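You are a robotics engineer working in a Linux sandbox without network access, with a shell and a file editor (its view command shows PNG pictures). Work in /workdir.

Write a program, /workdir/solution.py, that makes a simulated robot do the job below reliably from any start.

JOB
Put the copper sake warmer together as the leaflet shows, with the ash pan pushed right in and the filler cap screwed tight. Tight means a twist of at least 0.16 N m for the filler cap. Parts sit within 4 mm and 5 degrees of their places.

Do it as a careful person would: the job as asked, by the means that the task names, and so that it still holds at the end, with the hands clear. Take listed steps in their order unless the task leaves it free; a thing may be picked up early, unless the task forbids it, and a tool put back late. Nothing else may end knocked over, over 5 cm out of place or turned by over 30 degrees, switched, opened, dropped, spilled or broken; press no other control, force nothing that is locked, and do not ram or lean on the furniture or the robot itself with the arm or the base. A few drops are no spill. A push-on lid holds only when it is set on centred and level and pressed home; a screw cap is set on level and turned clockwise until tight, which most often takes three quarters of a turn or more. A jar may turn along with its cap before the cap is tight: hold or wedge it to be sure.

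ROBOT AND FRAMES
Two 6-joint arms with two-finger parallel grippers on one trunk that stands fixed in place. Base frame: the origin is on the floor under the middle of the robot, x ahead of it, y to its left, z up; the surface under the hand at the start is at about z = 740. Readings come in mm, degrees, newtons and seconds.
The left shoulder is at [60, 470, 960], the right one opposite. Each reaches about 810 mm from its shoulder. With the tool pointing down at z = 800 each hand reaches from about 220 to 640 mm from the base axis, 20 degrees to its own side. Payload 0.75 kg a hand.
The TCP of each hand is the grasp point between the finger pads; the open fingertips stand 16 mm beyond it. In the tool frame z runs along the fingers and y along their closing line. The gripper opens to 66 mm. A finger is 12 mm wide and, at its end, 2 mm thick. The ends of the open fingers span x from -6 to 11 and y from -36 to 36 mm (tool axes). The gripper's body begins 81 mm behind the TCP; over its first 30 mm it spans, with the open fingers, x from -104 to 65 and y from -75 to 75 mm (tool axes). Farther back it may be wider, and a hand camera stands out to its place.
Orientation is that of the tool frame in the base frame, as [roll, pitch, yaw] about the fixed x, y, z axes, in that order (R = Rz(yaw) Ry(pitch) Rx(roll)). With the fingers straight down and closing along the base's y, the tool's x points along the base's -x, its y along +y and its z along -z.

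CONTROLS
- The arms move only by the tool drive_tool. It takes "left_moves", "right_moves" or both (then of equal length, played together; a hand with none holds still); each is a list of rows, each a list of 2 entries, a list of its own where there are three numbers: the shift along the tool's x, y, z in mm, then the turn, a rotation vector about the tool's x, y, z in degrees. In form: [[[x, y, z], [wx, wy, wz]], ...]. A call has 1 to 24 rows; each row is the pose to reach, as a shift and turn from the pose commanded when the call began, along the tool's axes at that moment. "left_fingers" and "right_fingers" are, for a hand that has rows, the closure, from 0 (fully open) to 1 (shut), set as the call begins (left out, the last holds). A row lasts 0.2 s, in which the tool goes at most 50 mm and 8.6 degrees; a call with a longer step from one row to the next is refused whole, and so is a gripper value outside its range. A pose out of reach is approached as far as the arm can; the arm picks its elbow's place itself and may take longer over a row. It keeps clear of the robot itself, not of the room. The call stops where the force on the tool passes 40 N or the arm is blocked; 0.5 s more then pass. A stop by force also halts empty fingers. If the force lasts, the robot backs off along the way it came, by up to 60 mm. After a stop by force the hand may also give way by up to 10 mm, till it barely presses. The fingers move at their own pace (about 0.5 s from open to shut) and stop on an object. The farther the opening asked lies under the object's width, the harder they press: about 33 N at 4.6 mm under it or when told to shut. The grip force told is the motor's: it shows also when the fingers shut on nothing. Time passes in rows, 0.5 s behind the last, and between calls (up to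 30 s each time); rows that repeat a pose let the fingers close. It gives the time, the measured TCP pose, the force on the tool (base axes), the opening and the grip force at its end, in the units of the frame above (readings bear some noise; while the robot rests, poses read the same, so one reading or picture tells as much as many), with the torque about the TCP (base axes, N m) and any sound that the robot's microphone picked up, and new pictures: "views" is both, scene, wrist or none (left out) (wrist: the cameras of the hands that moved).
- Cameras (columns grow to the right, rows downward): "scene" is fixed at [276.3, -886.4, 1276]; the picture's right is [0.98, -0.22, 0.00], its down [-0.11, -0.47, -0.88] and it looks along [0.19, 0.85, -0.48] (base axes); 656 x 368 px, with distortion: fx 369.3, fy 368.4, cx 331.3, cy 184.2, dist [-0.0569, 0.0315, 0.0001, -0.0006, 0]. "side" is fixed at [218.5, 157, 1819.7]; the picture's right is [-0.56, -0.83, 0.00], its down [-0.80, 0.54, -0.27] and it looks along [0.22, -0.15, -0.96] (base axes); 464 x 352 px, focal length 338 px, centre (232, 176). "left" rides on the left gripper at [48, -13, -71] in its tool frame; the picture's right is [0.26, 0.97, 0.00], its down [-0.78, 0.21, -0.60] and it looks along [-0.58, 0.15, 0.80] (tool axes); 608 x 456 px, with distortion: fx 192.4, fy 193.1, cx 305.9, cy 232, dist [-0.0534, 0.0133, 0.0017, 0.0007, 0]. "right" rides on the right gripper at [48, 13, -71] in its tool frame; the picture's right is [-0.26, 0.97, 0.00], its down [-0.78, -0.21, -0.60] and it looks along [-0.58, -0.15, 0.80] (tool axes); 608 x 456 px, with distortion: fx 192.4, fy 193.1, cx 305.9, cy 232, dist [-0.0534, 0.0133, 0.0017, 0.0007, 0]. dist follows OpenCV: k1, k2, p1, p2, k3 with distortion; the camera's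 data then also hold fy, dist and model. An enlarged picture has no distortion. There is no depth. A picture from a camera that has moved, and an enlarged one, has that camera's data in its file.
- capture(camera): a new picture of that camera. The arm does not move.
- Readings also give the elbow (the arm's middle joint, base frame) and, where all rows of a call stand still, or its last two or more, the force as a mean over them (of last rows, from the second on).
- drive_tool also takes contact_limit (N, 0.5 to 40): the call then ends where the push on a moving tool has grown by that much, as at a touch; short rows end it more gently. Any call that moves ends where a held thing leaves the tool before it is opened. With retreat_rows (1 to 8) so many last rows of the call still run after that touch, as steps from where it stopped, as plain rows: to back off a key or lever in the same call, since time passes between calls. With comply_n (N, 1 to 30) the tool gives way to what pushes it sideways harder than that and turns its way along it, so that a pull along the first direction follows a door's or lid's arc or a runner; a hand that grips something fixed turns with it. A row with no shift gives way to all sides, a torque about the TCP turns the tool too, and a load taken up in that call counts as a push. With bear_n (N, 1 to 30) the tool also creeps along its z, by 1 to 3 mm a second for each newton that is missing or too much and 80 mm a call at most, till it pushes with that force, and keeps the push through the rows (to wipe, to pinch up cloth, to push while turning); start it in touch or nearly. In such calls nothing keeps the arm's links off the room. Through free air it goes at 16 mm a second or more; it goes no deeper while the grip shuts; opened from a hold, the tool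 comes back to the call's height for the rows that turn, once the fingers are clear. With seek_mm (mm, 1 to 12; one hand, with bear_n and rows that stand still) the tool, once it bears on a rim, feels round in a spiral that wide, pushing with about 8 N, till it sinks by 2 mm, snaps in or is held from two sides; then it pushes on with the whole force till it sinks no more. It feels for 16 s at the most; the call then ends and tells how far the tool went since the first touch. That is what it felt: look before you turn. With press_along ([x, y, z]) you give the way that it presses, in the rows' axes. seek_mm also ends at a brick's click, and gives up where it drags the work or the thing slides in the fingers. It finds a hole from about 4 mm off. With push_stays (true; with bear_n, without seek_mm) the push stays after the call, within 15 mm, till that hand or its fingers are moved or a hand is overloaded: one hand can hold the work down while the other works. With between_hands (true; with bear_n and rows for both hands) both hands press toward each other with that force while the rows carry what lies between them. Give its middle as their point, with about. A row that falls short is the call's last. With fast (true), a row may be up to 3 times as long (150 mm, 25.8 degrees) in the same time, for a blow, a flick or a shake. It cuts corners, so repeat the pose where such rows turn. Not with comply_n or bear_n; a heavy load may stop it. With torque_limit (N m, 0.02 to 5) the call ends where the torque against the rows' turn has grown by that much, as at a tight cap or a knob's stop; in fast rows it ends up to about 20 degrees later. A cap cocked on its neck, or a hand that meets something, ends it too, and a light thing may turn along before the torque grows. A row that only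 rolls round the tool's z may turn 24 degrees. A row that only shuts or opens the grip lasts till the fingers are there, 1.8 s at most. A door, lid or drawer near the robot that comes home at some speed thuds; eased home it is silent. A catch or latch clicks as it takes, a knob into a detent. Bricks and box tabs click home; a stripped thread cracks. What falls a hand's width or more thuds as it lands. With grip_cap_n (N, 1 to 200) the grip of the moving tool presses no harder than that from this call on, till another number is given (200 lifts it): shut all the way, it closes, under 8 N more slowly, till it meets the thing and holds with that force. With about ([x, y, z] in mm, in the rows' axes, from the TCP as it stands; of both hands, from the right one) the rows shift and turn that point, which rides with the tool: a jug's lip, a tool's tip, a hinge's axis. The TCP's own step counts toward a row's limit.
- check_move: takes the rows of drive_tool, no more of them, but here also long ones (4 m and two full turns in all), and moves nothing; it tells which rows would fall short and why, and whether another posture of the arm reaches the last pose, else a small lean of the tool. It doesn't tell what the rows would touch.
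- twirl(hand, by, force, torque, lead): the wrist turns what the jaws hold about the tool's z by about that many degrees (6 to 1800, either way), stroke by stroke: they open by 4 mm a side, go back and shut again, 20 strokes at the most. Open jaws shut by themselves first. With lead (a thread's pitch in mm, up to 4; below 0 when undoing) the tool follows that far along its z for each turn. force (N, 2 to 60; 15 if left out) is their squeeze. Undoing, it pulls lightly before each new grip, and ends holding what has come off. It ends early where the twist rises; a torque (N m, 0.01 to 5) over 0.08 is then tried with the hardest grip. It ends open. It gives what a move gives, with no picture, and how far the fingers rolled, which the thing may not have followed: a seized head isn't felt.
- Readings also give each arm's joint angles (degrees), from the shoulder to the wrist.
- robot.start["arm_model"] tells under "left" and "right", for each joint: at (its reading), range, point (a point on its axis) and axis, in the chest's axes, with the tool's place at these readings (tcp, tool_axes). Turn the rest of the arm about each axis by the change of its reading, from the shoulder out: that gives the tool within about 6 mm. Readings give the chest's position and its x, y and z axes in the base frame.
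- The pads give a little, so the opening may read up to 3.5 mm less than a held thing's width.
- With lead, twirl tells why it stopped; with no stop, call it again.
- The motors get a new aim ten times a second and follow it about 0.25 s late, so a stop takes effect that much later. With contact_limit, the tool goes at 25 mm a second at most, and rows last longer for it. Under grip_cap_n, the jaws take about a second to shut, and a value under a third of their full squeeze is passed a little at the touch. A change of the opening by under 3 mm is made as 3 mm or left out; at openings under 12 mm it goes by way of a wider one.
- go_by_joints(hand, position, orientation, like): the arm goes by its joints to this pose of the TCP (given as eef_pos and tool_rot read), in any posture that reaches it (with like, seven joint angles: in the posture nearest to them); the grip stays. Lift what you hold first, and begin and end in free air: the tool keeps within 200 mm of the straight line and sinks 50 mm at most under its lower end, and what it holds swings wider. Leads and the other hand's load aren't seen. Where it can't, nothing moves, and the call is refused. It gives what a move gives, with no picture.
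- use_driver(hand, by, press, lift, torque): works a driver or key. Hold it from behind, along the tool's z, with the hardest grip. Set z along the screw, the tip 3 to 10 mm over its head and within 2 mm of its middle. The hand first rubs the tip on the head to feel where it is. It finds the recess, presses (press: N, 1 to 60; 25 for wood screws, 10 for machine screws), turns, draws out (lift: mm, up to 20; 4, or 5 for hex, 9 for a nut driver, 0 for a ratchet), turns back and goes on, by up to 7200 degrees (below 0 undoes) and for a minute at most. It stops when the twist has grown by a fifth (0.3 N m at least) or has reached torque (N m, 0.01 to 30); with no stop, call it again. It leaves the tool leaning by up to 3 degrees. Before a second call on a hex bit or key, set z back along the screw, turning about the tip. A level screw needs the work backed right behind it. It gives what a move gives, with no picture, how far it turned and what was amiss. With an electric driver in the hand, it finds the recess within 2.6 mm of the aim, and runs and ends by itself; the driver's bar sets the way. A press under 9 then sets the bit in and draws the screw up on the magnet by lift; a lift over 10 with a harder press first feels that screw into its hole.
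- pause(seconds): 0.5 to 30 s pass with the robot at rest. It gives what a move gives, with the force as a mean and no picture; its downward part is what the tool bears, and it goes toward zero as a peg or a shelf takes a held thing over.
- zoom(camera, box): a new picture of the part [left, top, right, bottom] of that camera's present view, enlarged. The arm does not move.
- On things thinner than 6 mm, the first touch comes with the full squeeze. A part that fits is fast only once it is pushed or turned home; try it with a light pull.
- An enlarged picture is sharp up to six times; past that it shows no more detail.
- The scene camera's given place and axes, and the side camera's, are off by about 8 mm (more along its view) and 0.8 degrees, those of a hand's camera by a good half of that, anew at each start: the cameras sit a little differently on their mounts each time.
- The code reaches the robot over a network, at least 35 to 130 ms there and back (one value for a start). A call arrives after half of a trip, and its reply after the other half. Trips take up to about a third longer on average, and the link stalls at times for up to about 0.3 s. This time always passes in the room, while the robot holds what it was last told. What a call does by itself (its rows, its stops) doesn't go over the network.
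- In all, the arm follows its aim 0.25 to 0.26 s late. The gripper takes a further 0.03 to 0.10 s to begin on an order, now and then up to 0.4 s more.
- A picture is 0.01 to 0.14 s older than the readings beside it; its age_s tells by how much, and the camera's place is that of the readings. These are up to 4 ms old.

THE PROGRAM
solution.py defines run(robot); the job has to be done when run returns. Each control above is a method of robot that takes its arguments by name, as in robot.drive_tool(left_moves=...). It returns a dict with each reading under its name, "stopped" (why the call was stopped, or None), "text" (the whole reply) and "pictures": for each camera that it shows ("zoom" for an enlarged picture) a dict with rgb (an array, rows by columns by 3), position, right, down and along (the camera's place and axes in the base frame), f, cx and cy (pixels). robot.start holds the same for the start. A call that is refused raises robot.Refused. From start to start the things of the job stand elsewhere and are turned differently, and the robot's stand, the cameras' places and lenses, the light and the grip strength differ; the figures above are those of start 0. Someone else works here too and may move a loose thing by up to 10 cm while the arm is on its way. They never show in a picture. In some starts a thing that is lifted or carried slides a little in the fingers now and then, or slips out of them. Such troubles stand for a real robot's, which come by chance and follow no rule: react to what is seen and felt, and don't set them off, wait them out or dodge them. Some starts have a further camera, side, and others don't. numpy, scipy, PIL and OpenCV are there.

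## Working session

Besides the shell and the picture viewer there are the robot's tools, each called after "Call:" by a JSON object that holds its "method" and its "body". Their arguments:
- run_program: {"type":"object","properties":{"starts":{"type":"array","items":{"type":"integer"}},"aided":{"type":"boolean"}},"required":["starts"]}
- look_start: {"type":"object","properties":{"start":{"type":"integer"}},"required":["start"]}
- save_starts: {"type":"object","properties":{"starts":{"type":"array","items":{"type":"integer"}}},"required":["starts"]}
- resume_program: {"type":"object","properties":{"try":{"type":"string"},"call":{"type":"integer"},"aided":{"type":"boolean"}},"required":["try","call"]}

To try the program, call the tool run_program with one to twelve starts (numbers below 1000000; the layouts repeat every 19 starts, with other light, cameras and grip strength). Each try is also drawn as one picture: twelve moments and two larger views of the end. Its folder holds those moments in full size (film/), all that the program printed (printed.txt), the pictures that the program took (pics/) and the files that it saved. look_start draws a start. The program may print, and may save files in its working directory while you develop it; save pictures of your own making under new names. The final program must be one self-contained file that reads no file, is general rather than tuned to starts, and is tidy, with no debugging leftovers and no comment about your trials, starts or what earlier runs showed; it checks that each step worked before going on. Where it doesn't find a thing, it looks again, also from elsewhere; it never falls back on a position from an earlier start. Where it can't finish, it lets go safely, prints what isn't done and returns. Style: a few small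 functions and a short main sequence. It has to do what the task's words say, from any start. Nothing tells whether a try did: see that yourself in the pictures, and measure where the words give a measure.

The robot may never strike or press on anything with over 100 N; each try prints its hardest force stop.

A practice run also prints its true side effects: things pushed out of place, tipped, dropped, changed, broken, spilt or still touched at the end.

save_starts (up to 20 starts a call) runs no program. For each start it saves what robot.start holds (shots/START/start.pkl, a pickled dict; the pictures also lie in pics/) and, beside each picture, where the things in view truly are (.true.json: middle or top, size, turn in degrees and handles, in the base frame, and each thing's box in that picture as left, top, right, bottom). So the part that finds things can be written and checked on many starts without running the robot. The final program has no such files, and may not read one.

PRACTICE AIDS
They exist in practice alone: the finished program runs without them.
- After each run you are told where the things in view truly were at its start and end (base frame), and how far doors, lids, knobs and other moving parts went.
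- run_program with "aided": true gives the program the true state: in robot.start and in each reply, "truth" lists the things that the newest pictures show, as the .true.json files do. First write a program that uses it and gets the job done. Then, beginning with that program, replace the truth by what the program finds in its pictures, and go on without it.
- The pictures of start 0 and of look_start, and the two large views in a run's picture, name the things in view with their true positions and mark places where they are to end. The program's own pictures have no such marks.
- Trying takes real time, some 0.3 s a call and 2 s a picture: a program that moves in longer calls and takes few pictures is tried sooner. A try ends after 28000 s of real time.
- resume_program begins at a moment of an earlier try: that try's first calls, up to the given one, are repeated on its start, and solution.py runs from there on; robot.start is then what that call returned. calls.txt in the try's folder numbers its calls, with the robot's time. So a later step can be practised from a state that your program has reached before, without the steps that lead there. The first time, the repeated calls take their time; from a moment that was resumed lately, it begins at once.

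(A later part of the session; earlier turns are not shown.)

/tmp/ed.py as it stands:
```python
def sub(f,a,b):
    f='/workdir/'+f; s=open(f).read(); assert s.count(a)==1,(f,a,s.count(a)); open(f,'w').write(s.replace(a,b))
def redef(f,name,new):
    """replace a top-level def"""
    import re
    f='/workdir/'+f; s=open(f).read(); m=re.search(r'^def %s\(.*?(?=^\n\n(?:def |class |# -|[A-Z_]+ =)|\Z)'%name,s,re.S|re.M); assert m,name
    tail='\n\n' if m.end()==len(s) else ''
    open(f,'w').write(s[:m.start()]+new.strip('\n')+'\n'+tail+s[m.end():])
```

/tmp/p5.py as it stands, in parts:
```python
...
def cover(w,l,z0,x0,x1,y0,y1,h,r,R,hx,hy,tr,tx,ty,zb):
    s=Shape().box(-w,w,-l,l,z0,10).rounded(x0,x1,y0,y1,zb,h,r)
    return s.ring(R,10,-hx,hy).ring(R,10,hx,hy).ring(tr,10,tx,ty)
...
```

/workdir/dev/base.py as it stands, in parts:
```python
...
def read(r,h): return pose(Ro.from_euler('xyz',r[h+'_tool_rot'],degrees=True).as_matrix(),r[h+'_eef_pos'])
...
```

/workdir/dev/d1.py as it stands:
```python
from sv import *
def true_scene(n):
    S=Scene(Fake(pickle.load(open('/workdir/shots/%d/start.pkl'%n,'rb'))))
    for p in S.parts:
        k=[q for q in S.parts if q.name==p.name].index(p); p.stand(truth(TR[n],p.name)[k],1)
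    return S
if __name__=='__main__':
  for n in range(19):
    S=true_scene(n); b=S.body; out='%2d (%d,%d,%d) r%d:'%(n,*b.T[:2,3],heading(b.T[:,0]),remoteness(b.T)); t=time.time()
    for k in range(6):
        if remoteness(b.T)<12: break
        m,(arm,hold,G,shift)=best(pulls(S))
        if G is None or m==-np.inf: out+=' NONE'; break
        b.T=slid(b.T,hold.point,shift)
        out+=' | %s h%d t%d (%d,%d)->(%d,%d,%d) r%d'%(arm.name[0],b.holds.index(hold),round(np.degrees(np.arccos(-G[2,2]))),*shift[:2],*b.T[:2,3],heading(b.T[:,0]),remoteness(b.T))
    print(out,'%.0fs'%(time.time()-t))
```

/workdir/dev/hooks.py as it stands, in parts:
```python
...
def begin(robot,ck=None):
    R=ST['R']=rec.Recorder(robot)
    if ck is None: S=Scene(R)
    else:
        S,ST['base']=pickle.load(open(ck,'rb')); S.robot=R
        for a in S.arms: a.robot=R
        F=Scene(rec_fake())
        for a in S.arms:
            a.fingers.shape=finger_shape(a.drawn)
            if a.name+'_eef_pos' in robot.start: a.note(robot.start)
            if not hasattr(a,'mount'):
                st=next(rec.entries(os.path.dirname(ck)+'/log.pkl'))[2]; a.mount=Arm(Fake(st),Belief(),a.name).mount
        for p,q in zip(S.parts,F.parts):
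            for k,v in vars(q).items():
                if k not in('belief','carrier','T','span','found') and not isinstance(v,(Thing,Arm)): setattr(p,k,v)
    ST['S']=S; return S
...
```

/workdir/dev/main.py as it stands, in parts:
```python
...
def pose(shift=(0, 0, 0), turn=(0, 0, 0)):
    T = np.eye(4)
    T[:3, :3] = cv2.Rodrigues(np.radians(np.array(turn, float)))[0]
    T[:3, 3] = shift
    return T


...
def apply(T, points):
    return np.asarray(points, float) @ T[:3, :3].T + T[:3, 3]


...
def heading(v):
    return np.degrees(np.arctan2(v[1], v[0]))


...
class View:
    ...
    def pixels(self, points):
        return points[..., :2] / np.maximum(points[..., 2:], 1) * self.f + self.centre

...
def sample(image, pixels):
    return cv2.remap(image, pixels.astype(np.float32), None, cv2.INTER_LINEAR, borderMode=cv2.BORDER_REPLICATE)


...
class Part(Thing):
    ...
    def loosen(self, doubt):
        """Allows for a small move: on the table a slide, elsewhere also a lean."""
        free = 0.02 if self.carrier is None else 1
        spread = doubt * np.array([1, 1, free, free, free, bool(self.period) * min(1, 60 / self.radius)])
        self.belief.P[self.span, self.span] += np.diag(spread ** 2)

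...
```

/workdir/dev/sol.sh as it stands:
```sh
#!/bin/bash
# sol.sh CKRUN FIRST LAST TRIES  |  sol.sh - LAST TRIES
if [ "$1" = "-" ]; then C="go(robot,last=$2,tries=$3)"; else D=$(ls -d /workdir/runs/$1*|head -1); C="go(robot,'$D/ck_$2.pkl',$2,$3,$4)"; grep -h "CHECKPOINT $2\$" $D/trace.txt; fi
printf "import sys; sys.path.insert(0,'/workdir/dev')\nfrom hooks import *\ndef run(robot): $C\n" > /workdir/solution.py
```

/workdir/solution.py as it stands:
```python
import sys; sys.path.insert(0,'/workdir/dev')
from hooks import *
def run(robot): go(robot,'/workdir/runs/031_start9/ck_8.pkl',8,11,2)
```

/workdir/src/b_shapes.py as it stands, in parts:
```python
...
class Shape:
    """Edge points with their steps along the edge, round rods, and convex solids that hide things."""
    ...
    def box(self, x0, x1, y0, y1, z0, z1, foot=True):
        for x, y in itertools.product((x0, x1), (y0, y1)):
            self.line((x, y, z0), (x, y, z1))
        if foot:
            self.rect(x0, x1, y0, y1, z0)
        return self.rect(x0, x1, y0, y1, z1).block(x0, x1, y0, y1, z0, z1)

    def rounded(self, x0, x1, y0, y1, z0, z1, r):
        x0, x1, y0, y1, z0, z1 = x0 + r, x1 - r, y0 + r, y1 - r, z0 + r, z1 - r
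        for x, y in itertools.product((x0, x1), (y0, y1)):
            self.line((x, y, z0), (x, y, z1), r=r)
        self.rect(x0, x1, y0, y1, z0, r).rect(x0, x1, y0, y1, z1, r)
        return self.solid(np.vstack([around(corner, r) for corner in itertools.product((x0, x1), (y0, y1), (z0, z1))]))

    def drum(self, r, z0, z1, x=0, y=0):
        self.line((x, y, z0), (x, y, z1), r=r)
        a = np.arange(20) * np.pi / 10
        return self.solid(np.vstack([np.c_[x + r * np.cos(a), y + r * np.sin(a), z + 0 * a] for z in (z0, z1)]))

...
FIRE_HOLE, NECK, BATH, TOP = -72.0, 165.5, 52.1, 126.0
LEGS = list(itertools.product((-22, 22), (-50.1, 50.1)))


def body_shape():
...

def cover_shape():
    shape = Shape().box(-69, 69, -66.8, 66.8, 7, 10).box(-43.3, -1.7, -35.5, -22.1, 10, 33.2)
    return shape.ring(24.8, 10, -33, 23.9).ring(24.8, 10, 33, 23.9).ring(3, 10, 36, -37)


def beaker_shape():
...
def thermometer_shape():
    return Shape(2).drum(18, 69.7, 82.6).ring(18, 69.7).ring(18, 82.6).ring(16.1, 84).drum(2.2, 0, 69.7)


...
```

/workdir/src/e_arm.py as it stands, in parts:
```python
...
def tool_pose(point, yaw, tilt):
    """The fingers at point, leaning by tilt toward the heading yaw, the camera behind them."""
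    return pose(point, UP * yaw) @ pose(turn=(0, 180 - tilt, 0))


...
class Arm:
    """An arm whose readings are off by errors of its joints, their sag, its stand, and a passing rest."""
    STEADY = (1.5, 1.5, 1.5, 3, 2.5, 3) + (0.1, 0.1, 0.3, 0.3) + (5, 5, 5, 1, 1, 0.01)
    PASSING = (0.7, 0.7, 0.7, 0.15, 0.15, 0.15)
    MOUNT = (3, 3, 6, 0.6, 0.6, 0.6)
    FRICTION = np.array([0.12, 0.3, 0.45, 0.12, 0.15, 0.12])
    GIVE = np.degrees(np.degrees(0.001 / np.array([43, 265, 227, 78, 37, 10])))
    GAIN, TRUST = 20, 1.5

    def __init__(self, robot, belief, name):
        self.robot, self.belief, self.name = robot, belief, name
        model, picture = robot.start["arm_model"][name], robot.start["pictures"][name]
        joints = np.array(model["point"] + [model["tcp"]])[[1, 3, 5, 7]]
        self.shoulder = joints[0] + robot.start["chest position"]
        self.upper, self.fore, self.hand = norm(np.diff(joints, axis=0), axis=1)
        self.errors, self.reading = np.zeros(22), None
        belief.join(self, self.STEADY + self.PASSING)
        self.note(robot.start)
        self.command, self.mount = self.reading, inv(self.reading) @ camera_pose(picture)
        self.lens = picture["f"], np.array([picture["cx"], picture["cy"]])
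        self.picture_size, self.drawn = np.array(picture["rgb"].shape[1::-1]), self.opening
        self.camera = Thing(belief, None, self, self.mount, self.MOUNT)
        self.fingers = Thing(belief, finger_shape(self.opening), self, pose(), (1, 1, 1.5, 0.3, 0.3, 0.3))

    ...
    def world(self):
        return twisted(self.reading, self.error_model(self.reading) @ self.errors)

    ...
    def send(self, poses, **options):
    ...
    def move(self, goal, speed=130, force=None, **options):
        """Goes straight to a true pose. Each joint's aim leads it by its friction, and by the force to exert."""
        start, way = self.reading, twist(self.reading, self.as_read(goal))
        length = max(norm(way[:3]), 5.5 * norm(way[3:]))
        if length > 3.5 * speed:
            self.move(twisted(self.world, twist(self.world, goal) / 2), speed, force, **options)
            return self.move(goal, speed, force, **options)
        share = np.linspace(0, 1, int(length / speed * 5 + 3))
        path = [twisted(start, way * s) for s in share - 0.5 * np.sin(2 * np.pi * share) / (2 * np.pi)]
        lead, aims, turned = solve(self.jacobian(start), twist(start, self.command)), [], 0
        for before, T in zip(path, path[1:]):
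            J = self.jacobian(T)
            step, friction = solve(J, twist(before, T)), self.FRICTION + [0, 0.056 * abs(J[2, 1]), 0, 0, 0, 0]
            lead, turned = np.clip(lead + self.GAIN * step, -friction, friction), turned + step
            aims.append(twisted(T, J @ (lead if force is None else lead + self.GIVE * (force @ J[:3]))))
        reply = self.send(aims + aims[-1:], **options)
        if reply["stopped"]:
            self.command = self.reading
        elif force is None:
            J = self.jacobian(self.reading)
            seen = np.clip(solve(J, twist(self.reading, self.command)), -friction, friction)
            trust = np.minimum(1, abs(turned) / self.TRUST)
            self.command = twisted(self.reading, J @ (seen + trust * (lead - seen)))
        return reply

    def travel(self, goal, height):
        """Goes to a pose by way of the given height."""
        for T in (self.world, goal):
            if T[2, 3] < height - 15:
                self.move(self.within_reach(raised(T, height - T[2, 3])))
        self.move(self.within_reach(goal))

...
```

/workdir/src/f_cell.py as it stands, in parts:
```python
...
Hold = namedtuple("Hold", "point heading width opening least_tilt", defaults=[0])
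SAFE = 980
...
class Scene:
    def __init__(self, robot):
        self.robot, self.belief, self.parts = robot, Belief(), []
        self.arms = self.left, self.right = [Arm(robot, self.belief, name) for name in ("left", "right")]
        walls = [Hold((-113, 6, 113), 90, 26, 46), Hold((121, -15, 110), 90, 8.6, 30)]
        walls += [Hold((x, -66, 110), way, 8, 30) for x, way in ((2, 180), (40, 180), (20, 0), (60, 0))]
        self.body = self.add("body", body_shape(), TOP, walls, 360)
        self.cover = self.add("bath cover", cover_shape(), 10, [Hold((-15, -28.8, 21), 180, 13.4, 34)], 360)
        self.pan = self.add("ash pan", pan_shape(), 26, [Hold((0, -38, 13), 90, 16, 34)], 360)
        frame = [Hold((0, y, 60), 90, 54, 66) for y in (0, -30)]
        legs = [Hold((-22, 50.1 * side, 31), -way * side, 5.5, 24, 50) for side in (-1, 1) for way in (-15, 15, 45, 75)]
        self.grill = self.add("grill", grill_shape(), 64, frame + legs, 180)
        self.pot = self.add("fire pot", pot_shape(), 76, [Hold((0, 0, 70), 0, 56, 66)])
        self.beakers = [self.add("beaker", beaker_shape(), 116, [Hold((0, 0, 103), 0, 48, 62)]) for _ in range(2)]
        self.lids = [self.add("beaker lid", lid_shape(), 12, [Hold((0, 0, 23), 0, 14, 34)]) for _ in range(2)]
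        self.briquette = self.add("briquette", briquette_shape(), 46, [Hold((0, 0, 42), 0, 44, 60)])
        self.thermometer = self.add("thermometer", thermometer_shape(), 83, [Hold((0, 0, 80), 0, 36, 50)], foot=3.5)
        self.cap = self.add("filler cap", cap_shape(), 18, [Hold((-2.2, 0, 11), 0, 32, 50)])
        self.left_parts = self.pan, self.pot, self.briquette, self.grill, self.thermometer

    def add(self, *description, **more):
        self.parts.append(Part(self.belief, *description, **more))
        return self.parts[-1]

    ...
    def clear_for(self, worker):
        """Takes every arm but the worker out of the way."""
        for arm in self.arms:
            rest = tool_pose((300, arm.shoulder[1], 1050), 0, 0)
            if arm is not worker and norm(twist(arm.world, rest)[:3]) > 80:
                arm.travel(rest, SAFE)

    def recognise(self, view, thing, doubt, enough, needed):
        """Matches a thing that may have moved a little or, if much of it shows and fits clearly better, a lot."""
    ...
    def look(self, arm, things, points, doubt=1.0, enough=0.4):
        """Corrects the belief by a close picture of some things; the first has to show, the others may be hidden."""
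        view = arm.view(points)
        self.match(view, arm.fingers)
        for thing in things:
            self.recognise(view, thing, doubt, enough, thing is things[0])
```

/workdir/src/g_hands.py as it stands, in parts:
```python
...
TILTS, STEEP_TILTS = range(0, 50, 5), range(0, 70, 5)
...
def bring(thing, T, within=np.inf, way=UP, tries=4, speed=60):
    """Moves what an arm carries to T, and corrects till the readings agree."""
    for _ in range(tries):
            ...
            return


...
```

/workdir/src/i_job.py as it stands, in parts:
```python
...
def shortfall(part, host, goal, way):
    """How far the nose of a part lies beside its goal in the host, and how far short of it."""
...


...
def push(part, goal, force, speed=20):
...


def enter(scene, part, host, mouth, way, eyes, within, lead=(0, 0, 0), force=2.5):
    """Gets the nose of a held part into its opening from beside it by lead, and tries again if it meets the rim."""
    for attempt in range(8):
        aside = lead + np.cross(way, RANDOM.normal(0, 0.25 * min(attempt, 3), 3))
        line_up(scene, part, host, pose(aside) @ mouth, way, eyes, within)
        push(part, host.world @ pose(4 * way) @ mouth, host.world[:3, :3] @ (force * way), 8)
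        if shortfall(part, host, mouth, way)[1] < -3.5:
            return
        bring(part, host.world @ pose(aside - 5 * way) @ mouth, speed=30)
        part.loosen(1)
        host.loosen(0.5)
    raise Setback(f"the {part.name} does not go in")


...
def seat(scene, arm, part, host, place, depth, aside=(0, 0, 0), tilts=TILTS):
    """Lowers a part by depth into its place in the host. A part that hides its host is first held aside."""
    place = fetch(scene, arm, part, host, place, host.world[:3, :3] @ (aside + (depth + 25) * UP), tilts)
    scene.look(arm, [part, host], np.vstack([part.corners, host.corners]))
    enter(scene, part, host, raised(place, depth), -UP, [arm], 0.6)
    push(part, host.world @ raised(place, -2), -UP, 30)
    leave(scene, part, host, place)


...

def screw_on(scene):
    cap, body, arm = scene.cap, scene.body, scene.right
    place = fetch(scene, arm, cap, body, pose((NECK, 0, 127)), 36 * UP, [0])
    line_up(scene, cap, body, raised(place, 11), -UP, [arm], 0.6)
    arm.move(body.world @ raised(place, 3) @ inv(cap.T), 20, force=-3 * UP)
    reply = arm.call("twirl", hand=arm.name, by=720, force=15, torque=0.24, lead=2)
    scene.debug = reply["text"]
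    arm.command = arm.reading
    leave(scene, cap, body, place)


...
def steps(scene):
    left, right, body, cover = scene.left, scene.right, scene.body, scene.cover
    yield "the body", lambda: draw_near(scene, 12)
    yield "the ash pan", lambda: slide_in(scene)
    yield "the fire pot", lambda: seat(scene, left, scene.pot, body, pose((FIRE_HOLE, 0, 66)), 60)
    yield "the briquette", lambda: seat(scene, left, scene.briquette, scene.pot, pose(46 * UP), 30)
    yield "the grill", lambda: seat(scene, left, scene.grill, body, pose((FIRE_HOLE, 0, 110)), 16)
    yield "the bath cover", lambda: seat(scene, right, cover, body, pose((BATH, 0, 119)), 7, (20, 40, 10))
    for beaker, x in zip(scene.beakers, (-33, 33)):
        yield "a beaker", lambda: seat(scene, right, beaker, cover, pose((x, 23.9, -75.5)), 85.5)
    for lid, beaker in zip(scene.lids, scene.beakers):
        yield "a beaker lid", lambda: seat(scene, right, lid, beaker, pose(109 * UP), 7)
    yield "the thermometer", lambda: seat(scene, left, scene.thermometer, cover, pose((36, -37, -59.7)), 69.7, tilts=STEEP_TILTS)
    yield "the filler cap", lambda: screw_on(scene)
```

```bash
cd /workdir; ls pics | head -30; ls /tmp/*.png /tmp/*.jpg 2>/dev/null | head -80; ls runs; cat dev/d2.py; cat start0/pics/000_scene.true.json 2>/dev/null | head -5; ls start0/pics
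```

```text
a.png
b.png
c.png
m_left.png
m_scene.png
m_side.png
/tmp/a.png
/tmp/b.png
/tmp/h.png
/tmp/m.jpg
/tmp/m1.jpg
/tmp/m2.jpg
002_start0
003_start0
004_start0
005_start0
006_start0
007_start0
007_start1
007_start2
008_start1
009_start1
010_start1
011_start3
011_start4
011_start5
011_start6
011_start7
011_start8
012_start3
013_start4
013_start5
013_start6
013_start7
013_start8
014_start4
015_start4
016_start4
017_start4
018_start9
019_start9
020_start9
021_start9
022_start9
023_start9
024_start9
025_start9
026_start9
027_start9
028_start9
029_start9
030_start9
031_start9
032_start9
from d1 import *
def true(n):
    S=true_scene(n)
    for p in S.parts: p.found=True
    return S
def feas(S):
    out=[]
    def seat(scene,arm,part,host,place,depth,aside=(0,0,0),tilts=TILTS):
        goals=[host.world@place@t for t in part.turns]
        e,c=choose_grasp(S,arm,part,goals,host.world[:3,:3]@(aside+(depth+25)*UP) if np.isscalar(depth) else depth,tilts)
        if e==-np.inf:
            M.set_aside(S,part,pan_lane(S.body.world)); out.append('ASIDE'); e,c=choose_grasp(S,arm,part,goals,(depth+25)*UP,tilts)
        out.append('%s:%s'%(part.name[:2],'NONE' if e==-np.inf else '%.0f/t%.0f%s'%(-e,np.degrees(np.arccos(-c[1][2,2])),'*'*part.holds.index(c[0]))))
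        part.put(host.world@place,[1]*6,host)
    M.seat=seat
    M.slide_in=lambda S:seat(S,S.left,S.pan,S.body,pose((FIRE_HOLE,-47.4,12.6)),S.body.world[:3,:3]@[0,-125,60],0,(30,35,40))
    M.screw_on=lambda S:seat(S,S.right,S.cap,S.body,pose((NECK,0,127)),11,(0,0,0),[0])
    for k,(n,f) in enumerate(M.steps(S)):
        if k: f()
    return ' '.join(out)
def fake_moves(S):
    log=[]
    def pick_up(scene,arm,part,goals,hover,tilts=TILTS):
        e,(part.hold,G)=choose_grasp(scene,arm,part,goals,hover,tilts); part.carrier=arm; part.T=inv(G); log.append(arm.name[0]+part.name[:2]+'%d'%round(np.degrees(np.arccos(-G[2,2]))))
    def put_down(scene,part,goals):
        arm=part.carrier
        part.stand(best((comfort(scene, arm, g @ inv(part.T), part.hold.opening, part, 25*UP), g) for g in goals)[1],1)
    def pull(scene,arm,hold,grasp,shift):
        S.body.T=slid(S.body.T,hold.point,shift); log.append('%s%d'%(arm.name[0].upper(),S.body.holds.index(hold)))
    M.pick_up=pick_up; M.put_down=put_down; M.pull=pull
    return log
if __name__=='__main__':
  for n in range(19):
    S=true(n); log=fake_moves(S); t=time.time(); M.draw_near(S,12)
    f=feas(S); print(n,'(%d,%d,%d)'%(*S.body.T[:2,3],heading(S.body.T[:,0])),','.join(log),' '.join(x for x in f.split() if 1))
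000_left.json
000_left.png
000_right.json
000_right.png
000_scene.json
000_scene.png
000_side.json
000_side.png
```

View /workdir/start0/pics/000_side.png

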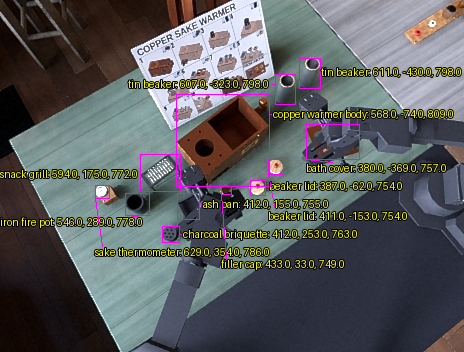

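```bash
cd /workdir; for r in runs/00[2-6]*; do echo $r; ls $r | tr '\n' ' '; echo; ls $r/pics | head -40 | tr '\n' ' '; echo; done; cat runs/032_start9/printed.txt | tail -5
```

```text
runs/002_start0
calls.txt film film.png pics printed.txt solution.py z1.png z2.png z3.png z4.png z5.png 
000_left.json 000_left.png 000_right.json 000_right.png 000_scene.json 000_scene.png 000_side.json 000_side.png 001_zoom.json 001_zoom.png 002_zoom.json 002_zoom.png 003_zoom.json 003_zoom.png 004_zoom.json 004_zoom.png 005_zoom.json 005_zoom.png 
runs/003_start0
calls.txt film film.png log.pkl pics printed.txt solution.py 
000_left.json 000_left.png 000_right.json 000_right.png 000_scene.json 000_scene.png 000_side.json 000_side.png 001_left.json 001_left.png 004_right.json 004_right.png 006_zoom.json 006_zoom.png 007_left.json 007_left.png 008_right.json 008_right.png 009_left.json 009_left.png 011_right.json 011_right.png 012_right.json 012_right.png 
runs/004_start0
beak1.png beak2.png body1.png body2.png body3.png body4.png body5.png body6.png briq1.png calls.txt cap1.png cover1.png cover2.png cover3.png film film.png grill1.png grill2.png grill3.png lid1.png log.pkl neck1.png pan1.png pan2.png pan3.png pics pot1.png pot2.png printed.txt solution.py th1.png th2.png 
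000_left.json 000_left.png 000_right.json 000_right.png 000_scene.json 000_scene.png 000_side.json 000_side.png 006_left.json 006_left.png 007_zoom.json 007_zoom.png 012_left.json 012_left.png 013_zoom.json 013_zoom.png 018_left.json 018_left.png 019_zoom.json 019_zoom.png 023_left.json 023_left.png 024_zoom.json 024_zoom.png 029_left.json 029_left.png 030_zoom.json 030_zoom.png 035_left.json 035_left.png 036_zoom.json 036_zoom.png 040_left.json 040_left.png 041_zoom.json 041_zoom.png 046_left.json 046_left.png 047_zoom.json 047_zoom.png 
runs/005_start0
calls.txt film film.png leaf1.png leaf2.png leaf3.png log.pkl pics printed.txt solution.py 
000_left.json 000_left.png 000_right.json 000_right.png 000_scene.json 000_scene.png 000_side.json 000_side.png 003_right.json 003_right.png 004_zoom.json 004_zoom.png 005_right.json 005_right.png 006_zoom.json 006_zoom.png 007_right.json 007_right.png 008_zoom.json 008_zoom.png 009_right.json 009_right.png 011_right.json 011_right.png 026_right.json 026_right.png 029_right.json 029_right.png 029_scene.json 029_scene.png 
runs/006_start0
calls.txt film film.png log.pkl pics printed.txt solution.py 
000_left.json 000_left.png 000_right.json 000_right.png 000_scene.json 000_scene.png 000_side.json 000_side.png 003_side.json 003_side.png 004_right.json 004_right.png 006_side.json 006_side.png 007_right.json 007_right.png 008_side.json 008_side.png 010_side.json 010_side.png 012_side.json 012_side.png 015_side.json 015_side.png 017_side.json 017_side.png 019_side.json 019_side.png 021_side.json 021_side.png 024_side.json 024_side.png 026_side.json 026_side.png 029_side.json 029_side.png 031_side.json 031_side.png 033_side.json 033_side.png 
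setback 8 the beaker lid is not where it was
setback 10 the thermometer is not where it was
FAILED Setback('the thermometer is not to be found')
```

View /workdir/runs/005_start0/leaf1.png

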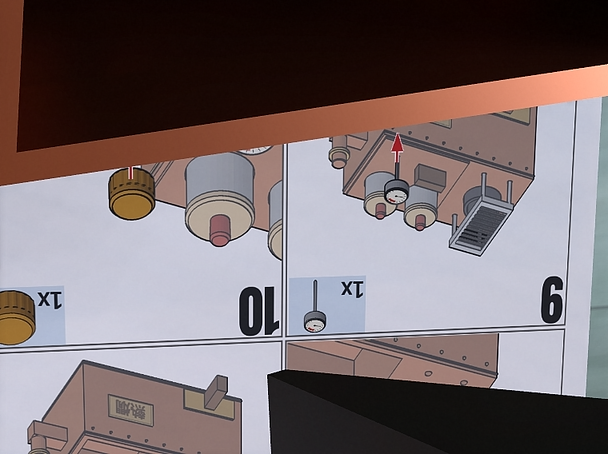

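View /workdir/runs/005_start0/leaf3.png

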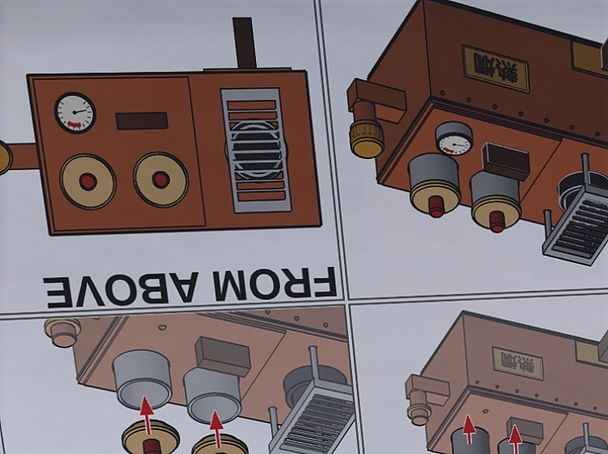

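View /workdir/runs/004_start0/th1.png

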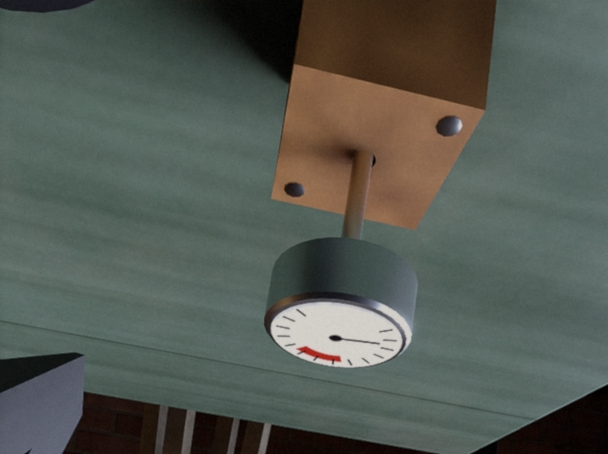

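```bash
cd /workdir/dev; cat > /tmp/e.py <<'EOF'
from ed import *
redef('src/b_shapes.py','cover_shape','''
def cover_shape():
    shape = Shape().box(-68.8, 68.8, -66.9, 66.9, 7.6, 10).rounded(-44, -1.2, -35.9, -22.3, 10, 33.3, 2.5)
    return shape.ring(24.8, 10, *WELLS[0]).ring(24.8, 10, *WELLS[1]).ring(3, 10, *PROBE_HOLE)
''')
sub('src/b_shapes.py',"LEGS = list(itertools.product((-22, 22), (-50.1, 50.1)))\n","LEGS = list(itertools.product((-22, 22), (-50.1, 50.1)))\nWELLS, PROBE_HOLE = ((-33, 23.7), (33, 23.7)), (36, -37.3)\n")
sub('src/b_shapes.py',"drum(2.2, 0, 69.7)","drum(2.3, 0, 69.7)")
sub('src/f_cell.py','''        self.thermometer = self.add("thermometer", thermometer_shape(), 83, [Hold((0, 0, 80), 0, 36, 50)], foot=3.5)
''','''        rim = [Hold((0, 0, 80), way, 36, 50) for way in range(0, 360, 10)]
        self.thermometer = self.add("thermometer", thermometer_shape(), 83, rim, foot=3.5)
        self.thermometer.turns = [pose()]
''')
sub('src/f_cell.py','''            self.recognise(view, thing, doubt, enough, thing is things[0])''','''            self.recognise(view, thing, doubt, enough, thing is things[0])
        return view
''')
sub('src/e_arm.py','''        self.errors, self.reading = np.zeros(22), None
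''','''        self.errors, self.reading, self.pressing = np.zeros(22), None, False
''')
sub('src/e_arm.py','''        reply = self.send(aims + aims[-1:], **options)
''','''        reply = self.send(aims + aims[-1:], **options)
        if self.pressing or force is not None:
            shift = slice(self.span.stop - 6, self.span.stop - 3)
            self.belief.P[shift, shift] += self.FLEX ** 2 * np.eye(3)
        self.pressing = force is not None
''')
sub('src/e_arm.py',"    GAIN, TRUST = 20, 1.5\n","    GAIN, TRUST, FLEX = 20, 1.5, 2\n")
redef('src/i_job.py','line_up','''
def watch(scene, part, host, goal, eyes, doubt):
    for eye in eyes:
        scene.look(eye, [part, host], apply(host.world @ goal, part.shape.corners), doubt)


def line_up(scene, part, host, mouth, way, eyes, within):
    """Steps a held part up to the pose mouth of its host, looking before each step."""
    for step in range(10):
        watch(scene, part, host, mouth, eyes, 0.15)
        beside, short = shortfall(part, host, mouth, way)
        if beside < within + 0.06 * step and short < 5:
            return
        bring(part, host.world @ pose(-max(2.5, short * 0.4) * way) @ mouth, speed=30)
''')
sub('src/i_job.py','''        push(part, host.world @ pose(4 * way) @ mouth, host.world[:3, :3] @ (force * way), 8)
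''','''        push(part, host.world @ pose(4 * way) @ mouth, host.world[:3, :3] @ (force * way), 8)
        watch(scene, part, host, mouth, eyes[:1], 0.7)
''')
sub('src/i_job.py','''        part.loosen(1)
        host.loosen(0.5)
''','''        part.loosen(0.7)
''')
sub('src/i_job.py',"-UP, [arm], 0.6)\n    push","-UP, [arm], 0.9)\n    push")
sub('src/i_job.py','''def screw_on(scene):''','''def stand_thermometer(scene):
    """Finds the red arc on the dial, which is to face the beakers, and stands the thermometer in the cover."""
    part, arm = scene.thermometer, scene.left
    scene.clear_for(arm)
    arm.travel(tool_pose(part.world[:3, 3] + (-40, 0, 190), 0, 25), SAFE)
    view = scene.look(arm, [part], part.corners, 2)
    ring = Shape(0.3).ring(11.3, 84).edges[:, :3]
    tone = sample(view.tone, view.pixels(apply(inv(arm.camera.world) @ part.world, ring))[None])[0]
    red = tone[:, 0] - tone[:, 1]
    part.T = part.T @ pose(turn=UP * (heading(ring[red > (red.max() + np.median(red)) / 2].mean(0)) - 78))
    seat(scene, arm, part, scene.cover, pose((*PROBE_HOLE, -59.7)), 69.7, tilts=STEEP_TILTS)


def screw_on(scene):''')
sub('src/i_job.py','''    for beaker, x in zip(scene.beakers, (-33, 33)):
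        yield "a beaker", lambda: seat(scene, right, beaker, cover, pose((x, 23.9, -75.5)), 85.5)''','''    for beaker, well in zip(scene.beakers, WELLS):
        yield "a beaker", lambda: seat(scene, right, beaker, cover, pose((*well, -75.5)), 85.5)''')
sub('src/i_job.py','''lambda: seat(scene, left, scene.thermometer, cover, pose((36, -37, -59.7)), 69.7, tilts=STEEP_TILTS)''','''lambda: stand_thermometer(scene)''')
sub('dev/hooks.py',"            if not hasattr(a,'mount'):","            a.pressing=getattr(a,'pressing',False)\n            if not hasattr(a,'mount'):")
sub('dev/d2.py',"    M.screw_on=","    def st(S):\n        S.thermometer.T=pose(S.thermometer.T[:3,3],UP*-90); seat(S,S.left,S.thermometer,S.cover,pose((*PROBE_HOLE,-59.7)),69.7,tilts=STEEP_TILTS)\n    M.stand_thermometer=st\n    M.screw_on=")
EOF
cp /tmp/e.py ./_e.py; python _e.py; tail -c 300 ../src/f_cell.py; cat ../src/f_cell.py | tail -c 30 | od -c | tail -3; head -c 120 ../src/g_hands.py; time python d2.py
```

```text
rrects the belief by a close picture of some things; the first has to show, the others may be hidden."""
        view = arm.view(points)
        self.match(view, arm.fingers)
        for thing in things:
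            self.recognise(view, thing, doubt, enough, thing is things[0])
        return view

0000000   i   n   g   s   [   0   ]   )  \n                            
0000020       r   e   t   u   r   n       v   i   e   w  \n  \n
0000036
# ---------------------------------------------------------------- handling

PINCH = np.array([2.2, 0, 11])
TILTS, STEEP0 (471,3,-95) las10,lgr20,rbe15,rbe15,rfi25,R2 as:8/t30 fi:4/t20 br:3/t15 gr:1/t15* ba:5/t20 be:3/t30 be:2/t20 be:4/t30 be:2/t15 th:9/t40******* fi:6/t0
1 (476,1,-103) rbe15,rfi15,R1,rbe15,L0,las50 ASIDE as:7/t30 fi:4/t20 br:3/t15 gr:6/t35* ba:4/t20 be:4/t30 be:2/t20 be:3/t30 be:2/t15 th:8/t40******* fi:5/t0
2 (470,23,-102) las10,rbe15,rbe15,rfi15,R2,lgr50 as:8/t30 fi:4/t15 br:3/t15 ASIDE gr:2/t15* ba:5/t20 be:4/t35 be:2/t25 be:4/t35 be:2/t15 th:7/t35******* fi:5/t0
3 (461,23,-91) las5,lbe15,rbe15,rfi30,L0,R1,lgr50 as:10/t30 fi:4/t15 br:2/t15 ASIDE gr:2/t15* ba:5/t25 be:4/t35 be:2/t25 be:4/t30 be:3/t15 th:8/t40******* fi:6/t0
4 (467,-3,-103) las10,rbe15,rbe15,rfi15,R2,lgr50 as:9/t30 fi:4/t20 br:3/t15 ASIDE gr:1/t15* ba:5/t15 be:3/t30 be:2/t20 be:3/t25 be:2/t15 th:8/t40******* fi:5/t0
5 (463,23,-92) las10,rbe15,rbe15,rbe15,rfi20,L5 as:8/t30 fi:4/t15 br:2/t15 gr:5/t25* ba:5/t25 be:4/t35 be:2/t25 be:4/t35 be:3/t15 th:8/t40******* fi:6/t0
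6 (479,24,-97) las10,rbe15,rfi15,R2 as:7/t30 fi:4/t15 br:3/t15 gr:5/t35* ba:5/t25 be:4/t35 be:2/t25 be:4/t35 be:3/t20 th:8/t35******* fi:5/t0
7 (464,24,-91) rbe15,rbe15,rfi30,L4,lgr50 as:7/t30 fi:4/t15 br:3/t15 ASIDE gr:2/t15* ba:5/t25 be:4/t35 be:2/t25 be:4/t35 be:3/t15 th:8/t40******* fi:6/t0
8 (463,-1,-100) las15,lgr50,rfi15,R2,lfi15,L0,R3 as:7/t35 fi:4/t20 br:3/t15 gr:2/t15* ba:4/t15 be:3/t30 be:2/t20 be:3/t25 be:2/t15 th:8/t40******* fi:6/t0
9 (479,25,-96) las10,rbe15,rbe15,rfi25,R2,lgr50 as:9/t30 fi:4/t15 br:3/t15 ASIDE gr:1/t15* ba:5/t30 be:5/t40 be:2/t30 be:4/t35 be:3/t20 th:8/t35******* fi:6/t0
10 (465,17,-95) las15,lbe15,rbe15,rfi25,L5 as:7/t30 fi:4/t15 br:3/t15 gr:4/t15* ba:5/t25 be:5/t40 be:2/t25 be:4/t30 be:2/t15 th:8/t40******* fi:5/t0
11 (478,18,-102) las10,rbe15,rbe15,rfi15,R2,lgr50 as:8/t30 fi:4/t20 br:4/t20 ASIDE gr:2/t15* ba:5/t25 be:4/t35 be:2/t25 be:4/t35 be:3/t15 th:7/t35******* fi:5/t0
12 (475,20,-102) las10,rbe15,rfi15,R3,lgr50 as:10/t30 fi:4/t15 br:3/t15 ASIDE gr:1/t15* ba:5/t25 be:4/t35 be:2/t25 be:4/t35 be:2/t15 th:7/t35******* fi:5/t0
13 (469,15,-101) las10,rbe15,rbe15,rfi35,L5,lgr50 as:8/t30 fi:4/t15 br:3/t15 ASIDE gr:2/t15* ba:4/t20 be:4/t30 be:3/t35 be:4/t30 be:2/t15 th:8/t35******* fi:5/t0
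14 (486,12,-107) las10,rbe15,rbe15,rfi15,R3 as:7/t30 fi:5/t20 br:4/t15 gr:7/t40* ba:4/t20 be:4/t30 be:2/t30 be:4/t35 be:2/t15 th:7/t35******* fi:5/t0
15 (469,0,-98) las10,rbe15,rfi15,R2,lgr50 as:9/t30 fi:4/t20 br:3/t15 ASIDE gr:2/t15* ba:5/t20 be:4/t40 be:2/t20 be:3/t30 be:2/t15 th:8/t40******* fi:5/t0
16 (471,-1,-101) las10,rbe15,rbe15,rfi15,R3,lgr50 as:8/t30 fi:4/t20 br:3/t20 ASIDE gr:2/t15* ba:5/t20 be:3/t30 be:2/t25 be:3/t30 be:2/t15 th:8/t40******* fi:7/t0
17 (479,24,-98) las5,rbe15,rbe15,rfi15,R2,lgr50 as:10/t30 fi:4/t15 br:3/t15 ASIDE gr:2/t15* ba:5/t25 be:4/t35 be:2/t25 be:4/t35 be:3/t15 th:8/t35******* fi:6/t0
18 (474,18,-105) las10,rbe15,rfi15,R3 as:9/t30 fi:4/t20 br:3/t20 gr:7/t35* ba:5/t20 be:4/t35 be:2/t25 be:4/t30 be:2/t15 th:7/t35******* fi:5/t0
real	1m20.462s
user	1m20.544s
sys	0m0.076s
```

```bash
cd /workdir; printf '\n' >> src/f_cell.py; python - <<'EOF'
s=open('/workdir/src/f_cell.py').read().rstrip()+'\n\n\n'; open('/workdir/src/f_cell.py','w').write(s)
EOF
dev/sol.sh 032 10 11 1; cat solution.py
```

```text
#507 CHECKPOINT 10
import sys; sys.path.insert(0,'/workdir/dev')
from hooks import *
def run(robot): go(robot,'/workdir/runs/032_start9/ck_10.pkl',10,11,1)
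```

Call:
{"method": "resume_program", "body": {"try": "032_start9", "call": 507}}

```text
start 9: the program ran to its end; ended at 858 s after 114 calls; force stops 0; side effects: none; picture: runs/033_start9/film.png
truly, at the start (base frame, mm): copper warmer body middle [570.0, -40.0, 809.0], turned -89.0 degrees; ash pan middle [446.0, 184.0, 755.0], turned -87.0 degrees; iron fire pot middle [544.0, 289.0, 778.0], turned -88.0 degrees; charcoal briquette middle [418.0, 310.0, 763.0], turned -64.0 degrees; snack grill middle [643.0, 192.0, 772.0], turned -3.0 degrees; bath cover middle [504.0, -390.0, 757.0], turned -94.0 degrees; tin beaker middle [630.0, -258.0, 798.0], turned -92.0 degrees; beaker lid middle [368.0, -43.0, 754.0], turned -89.0 degrees; tin beaker middle [643.0, -327.0, 798.0], turned -97.0 degrees; beaker lid middle [453.0, -188.0, 754.0], turned -101.0 degrees; sake thermometer middle [629.0, 354.0, 786.0], turned -90.0 degrees; filler cap middle [421.0, 61.0, 749.0], turned -90.0 degrees
truly, at the end (base frame, mm): copper warmer body middle [471.0, -18.0, 809.0], turned -107.0 degrees; ash pan middle [457.0, 90.0, 768.0], turned -107.0 degrees; iron fire pot middle [500.0, 76.0, 844.0], turned -123.0 degrees; charcoal briquette middle [500.0, 75.0, 875.0], turned -82.0 degrees; snack grill middle [500.0, 78.0, 882.0], turned 73.0 degrees; bath cover middle [464.0, -42.0, 876.0], turned -108.0 degrees; tin beaker middle [496.0, -19.0, 842.0], turned -35.0 degrees; beaker lid middle [477.0, -81.0, 907.0], turned -106.0 degrees; tin beaker middle [477.0, -82.0, 842.0], turned -69.0 degrees; beaker lid middle [496.0, -19.0, 907.0], turned -118.0 degrees; sake thermometer middle [419.0, -65.0, 841.0], turned -112.0 degrees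; filler cap middle [430.0, -150.0, 880.0], turned 44.0 degrees
```

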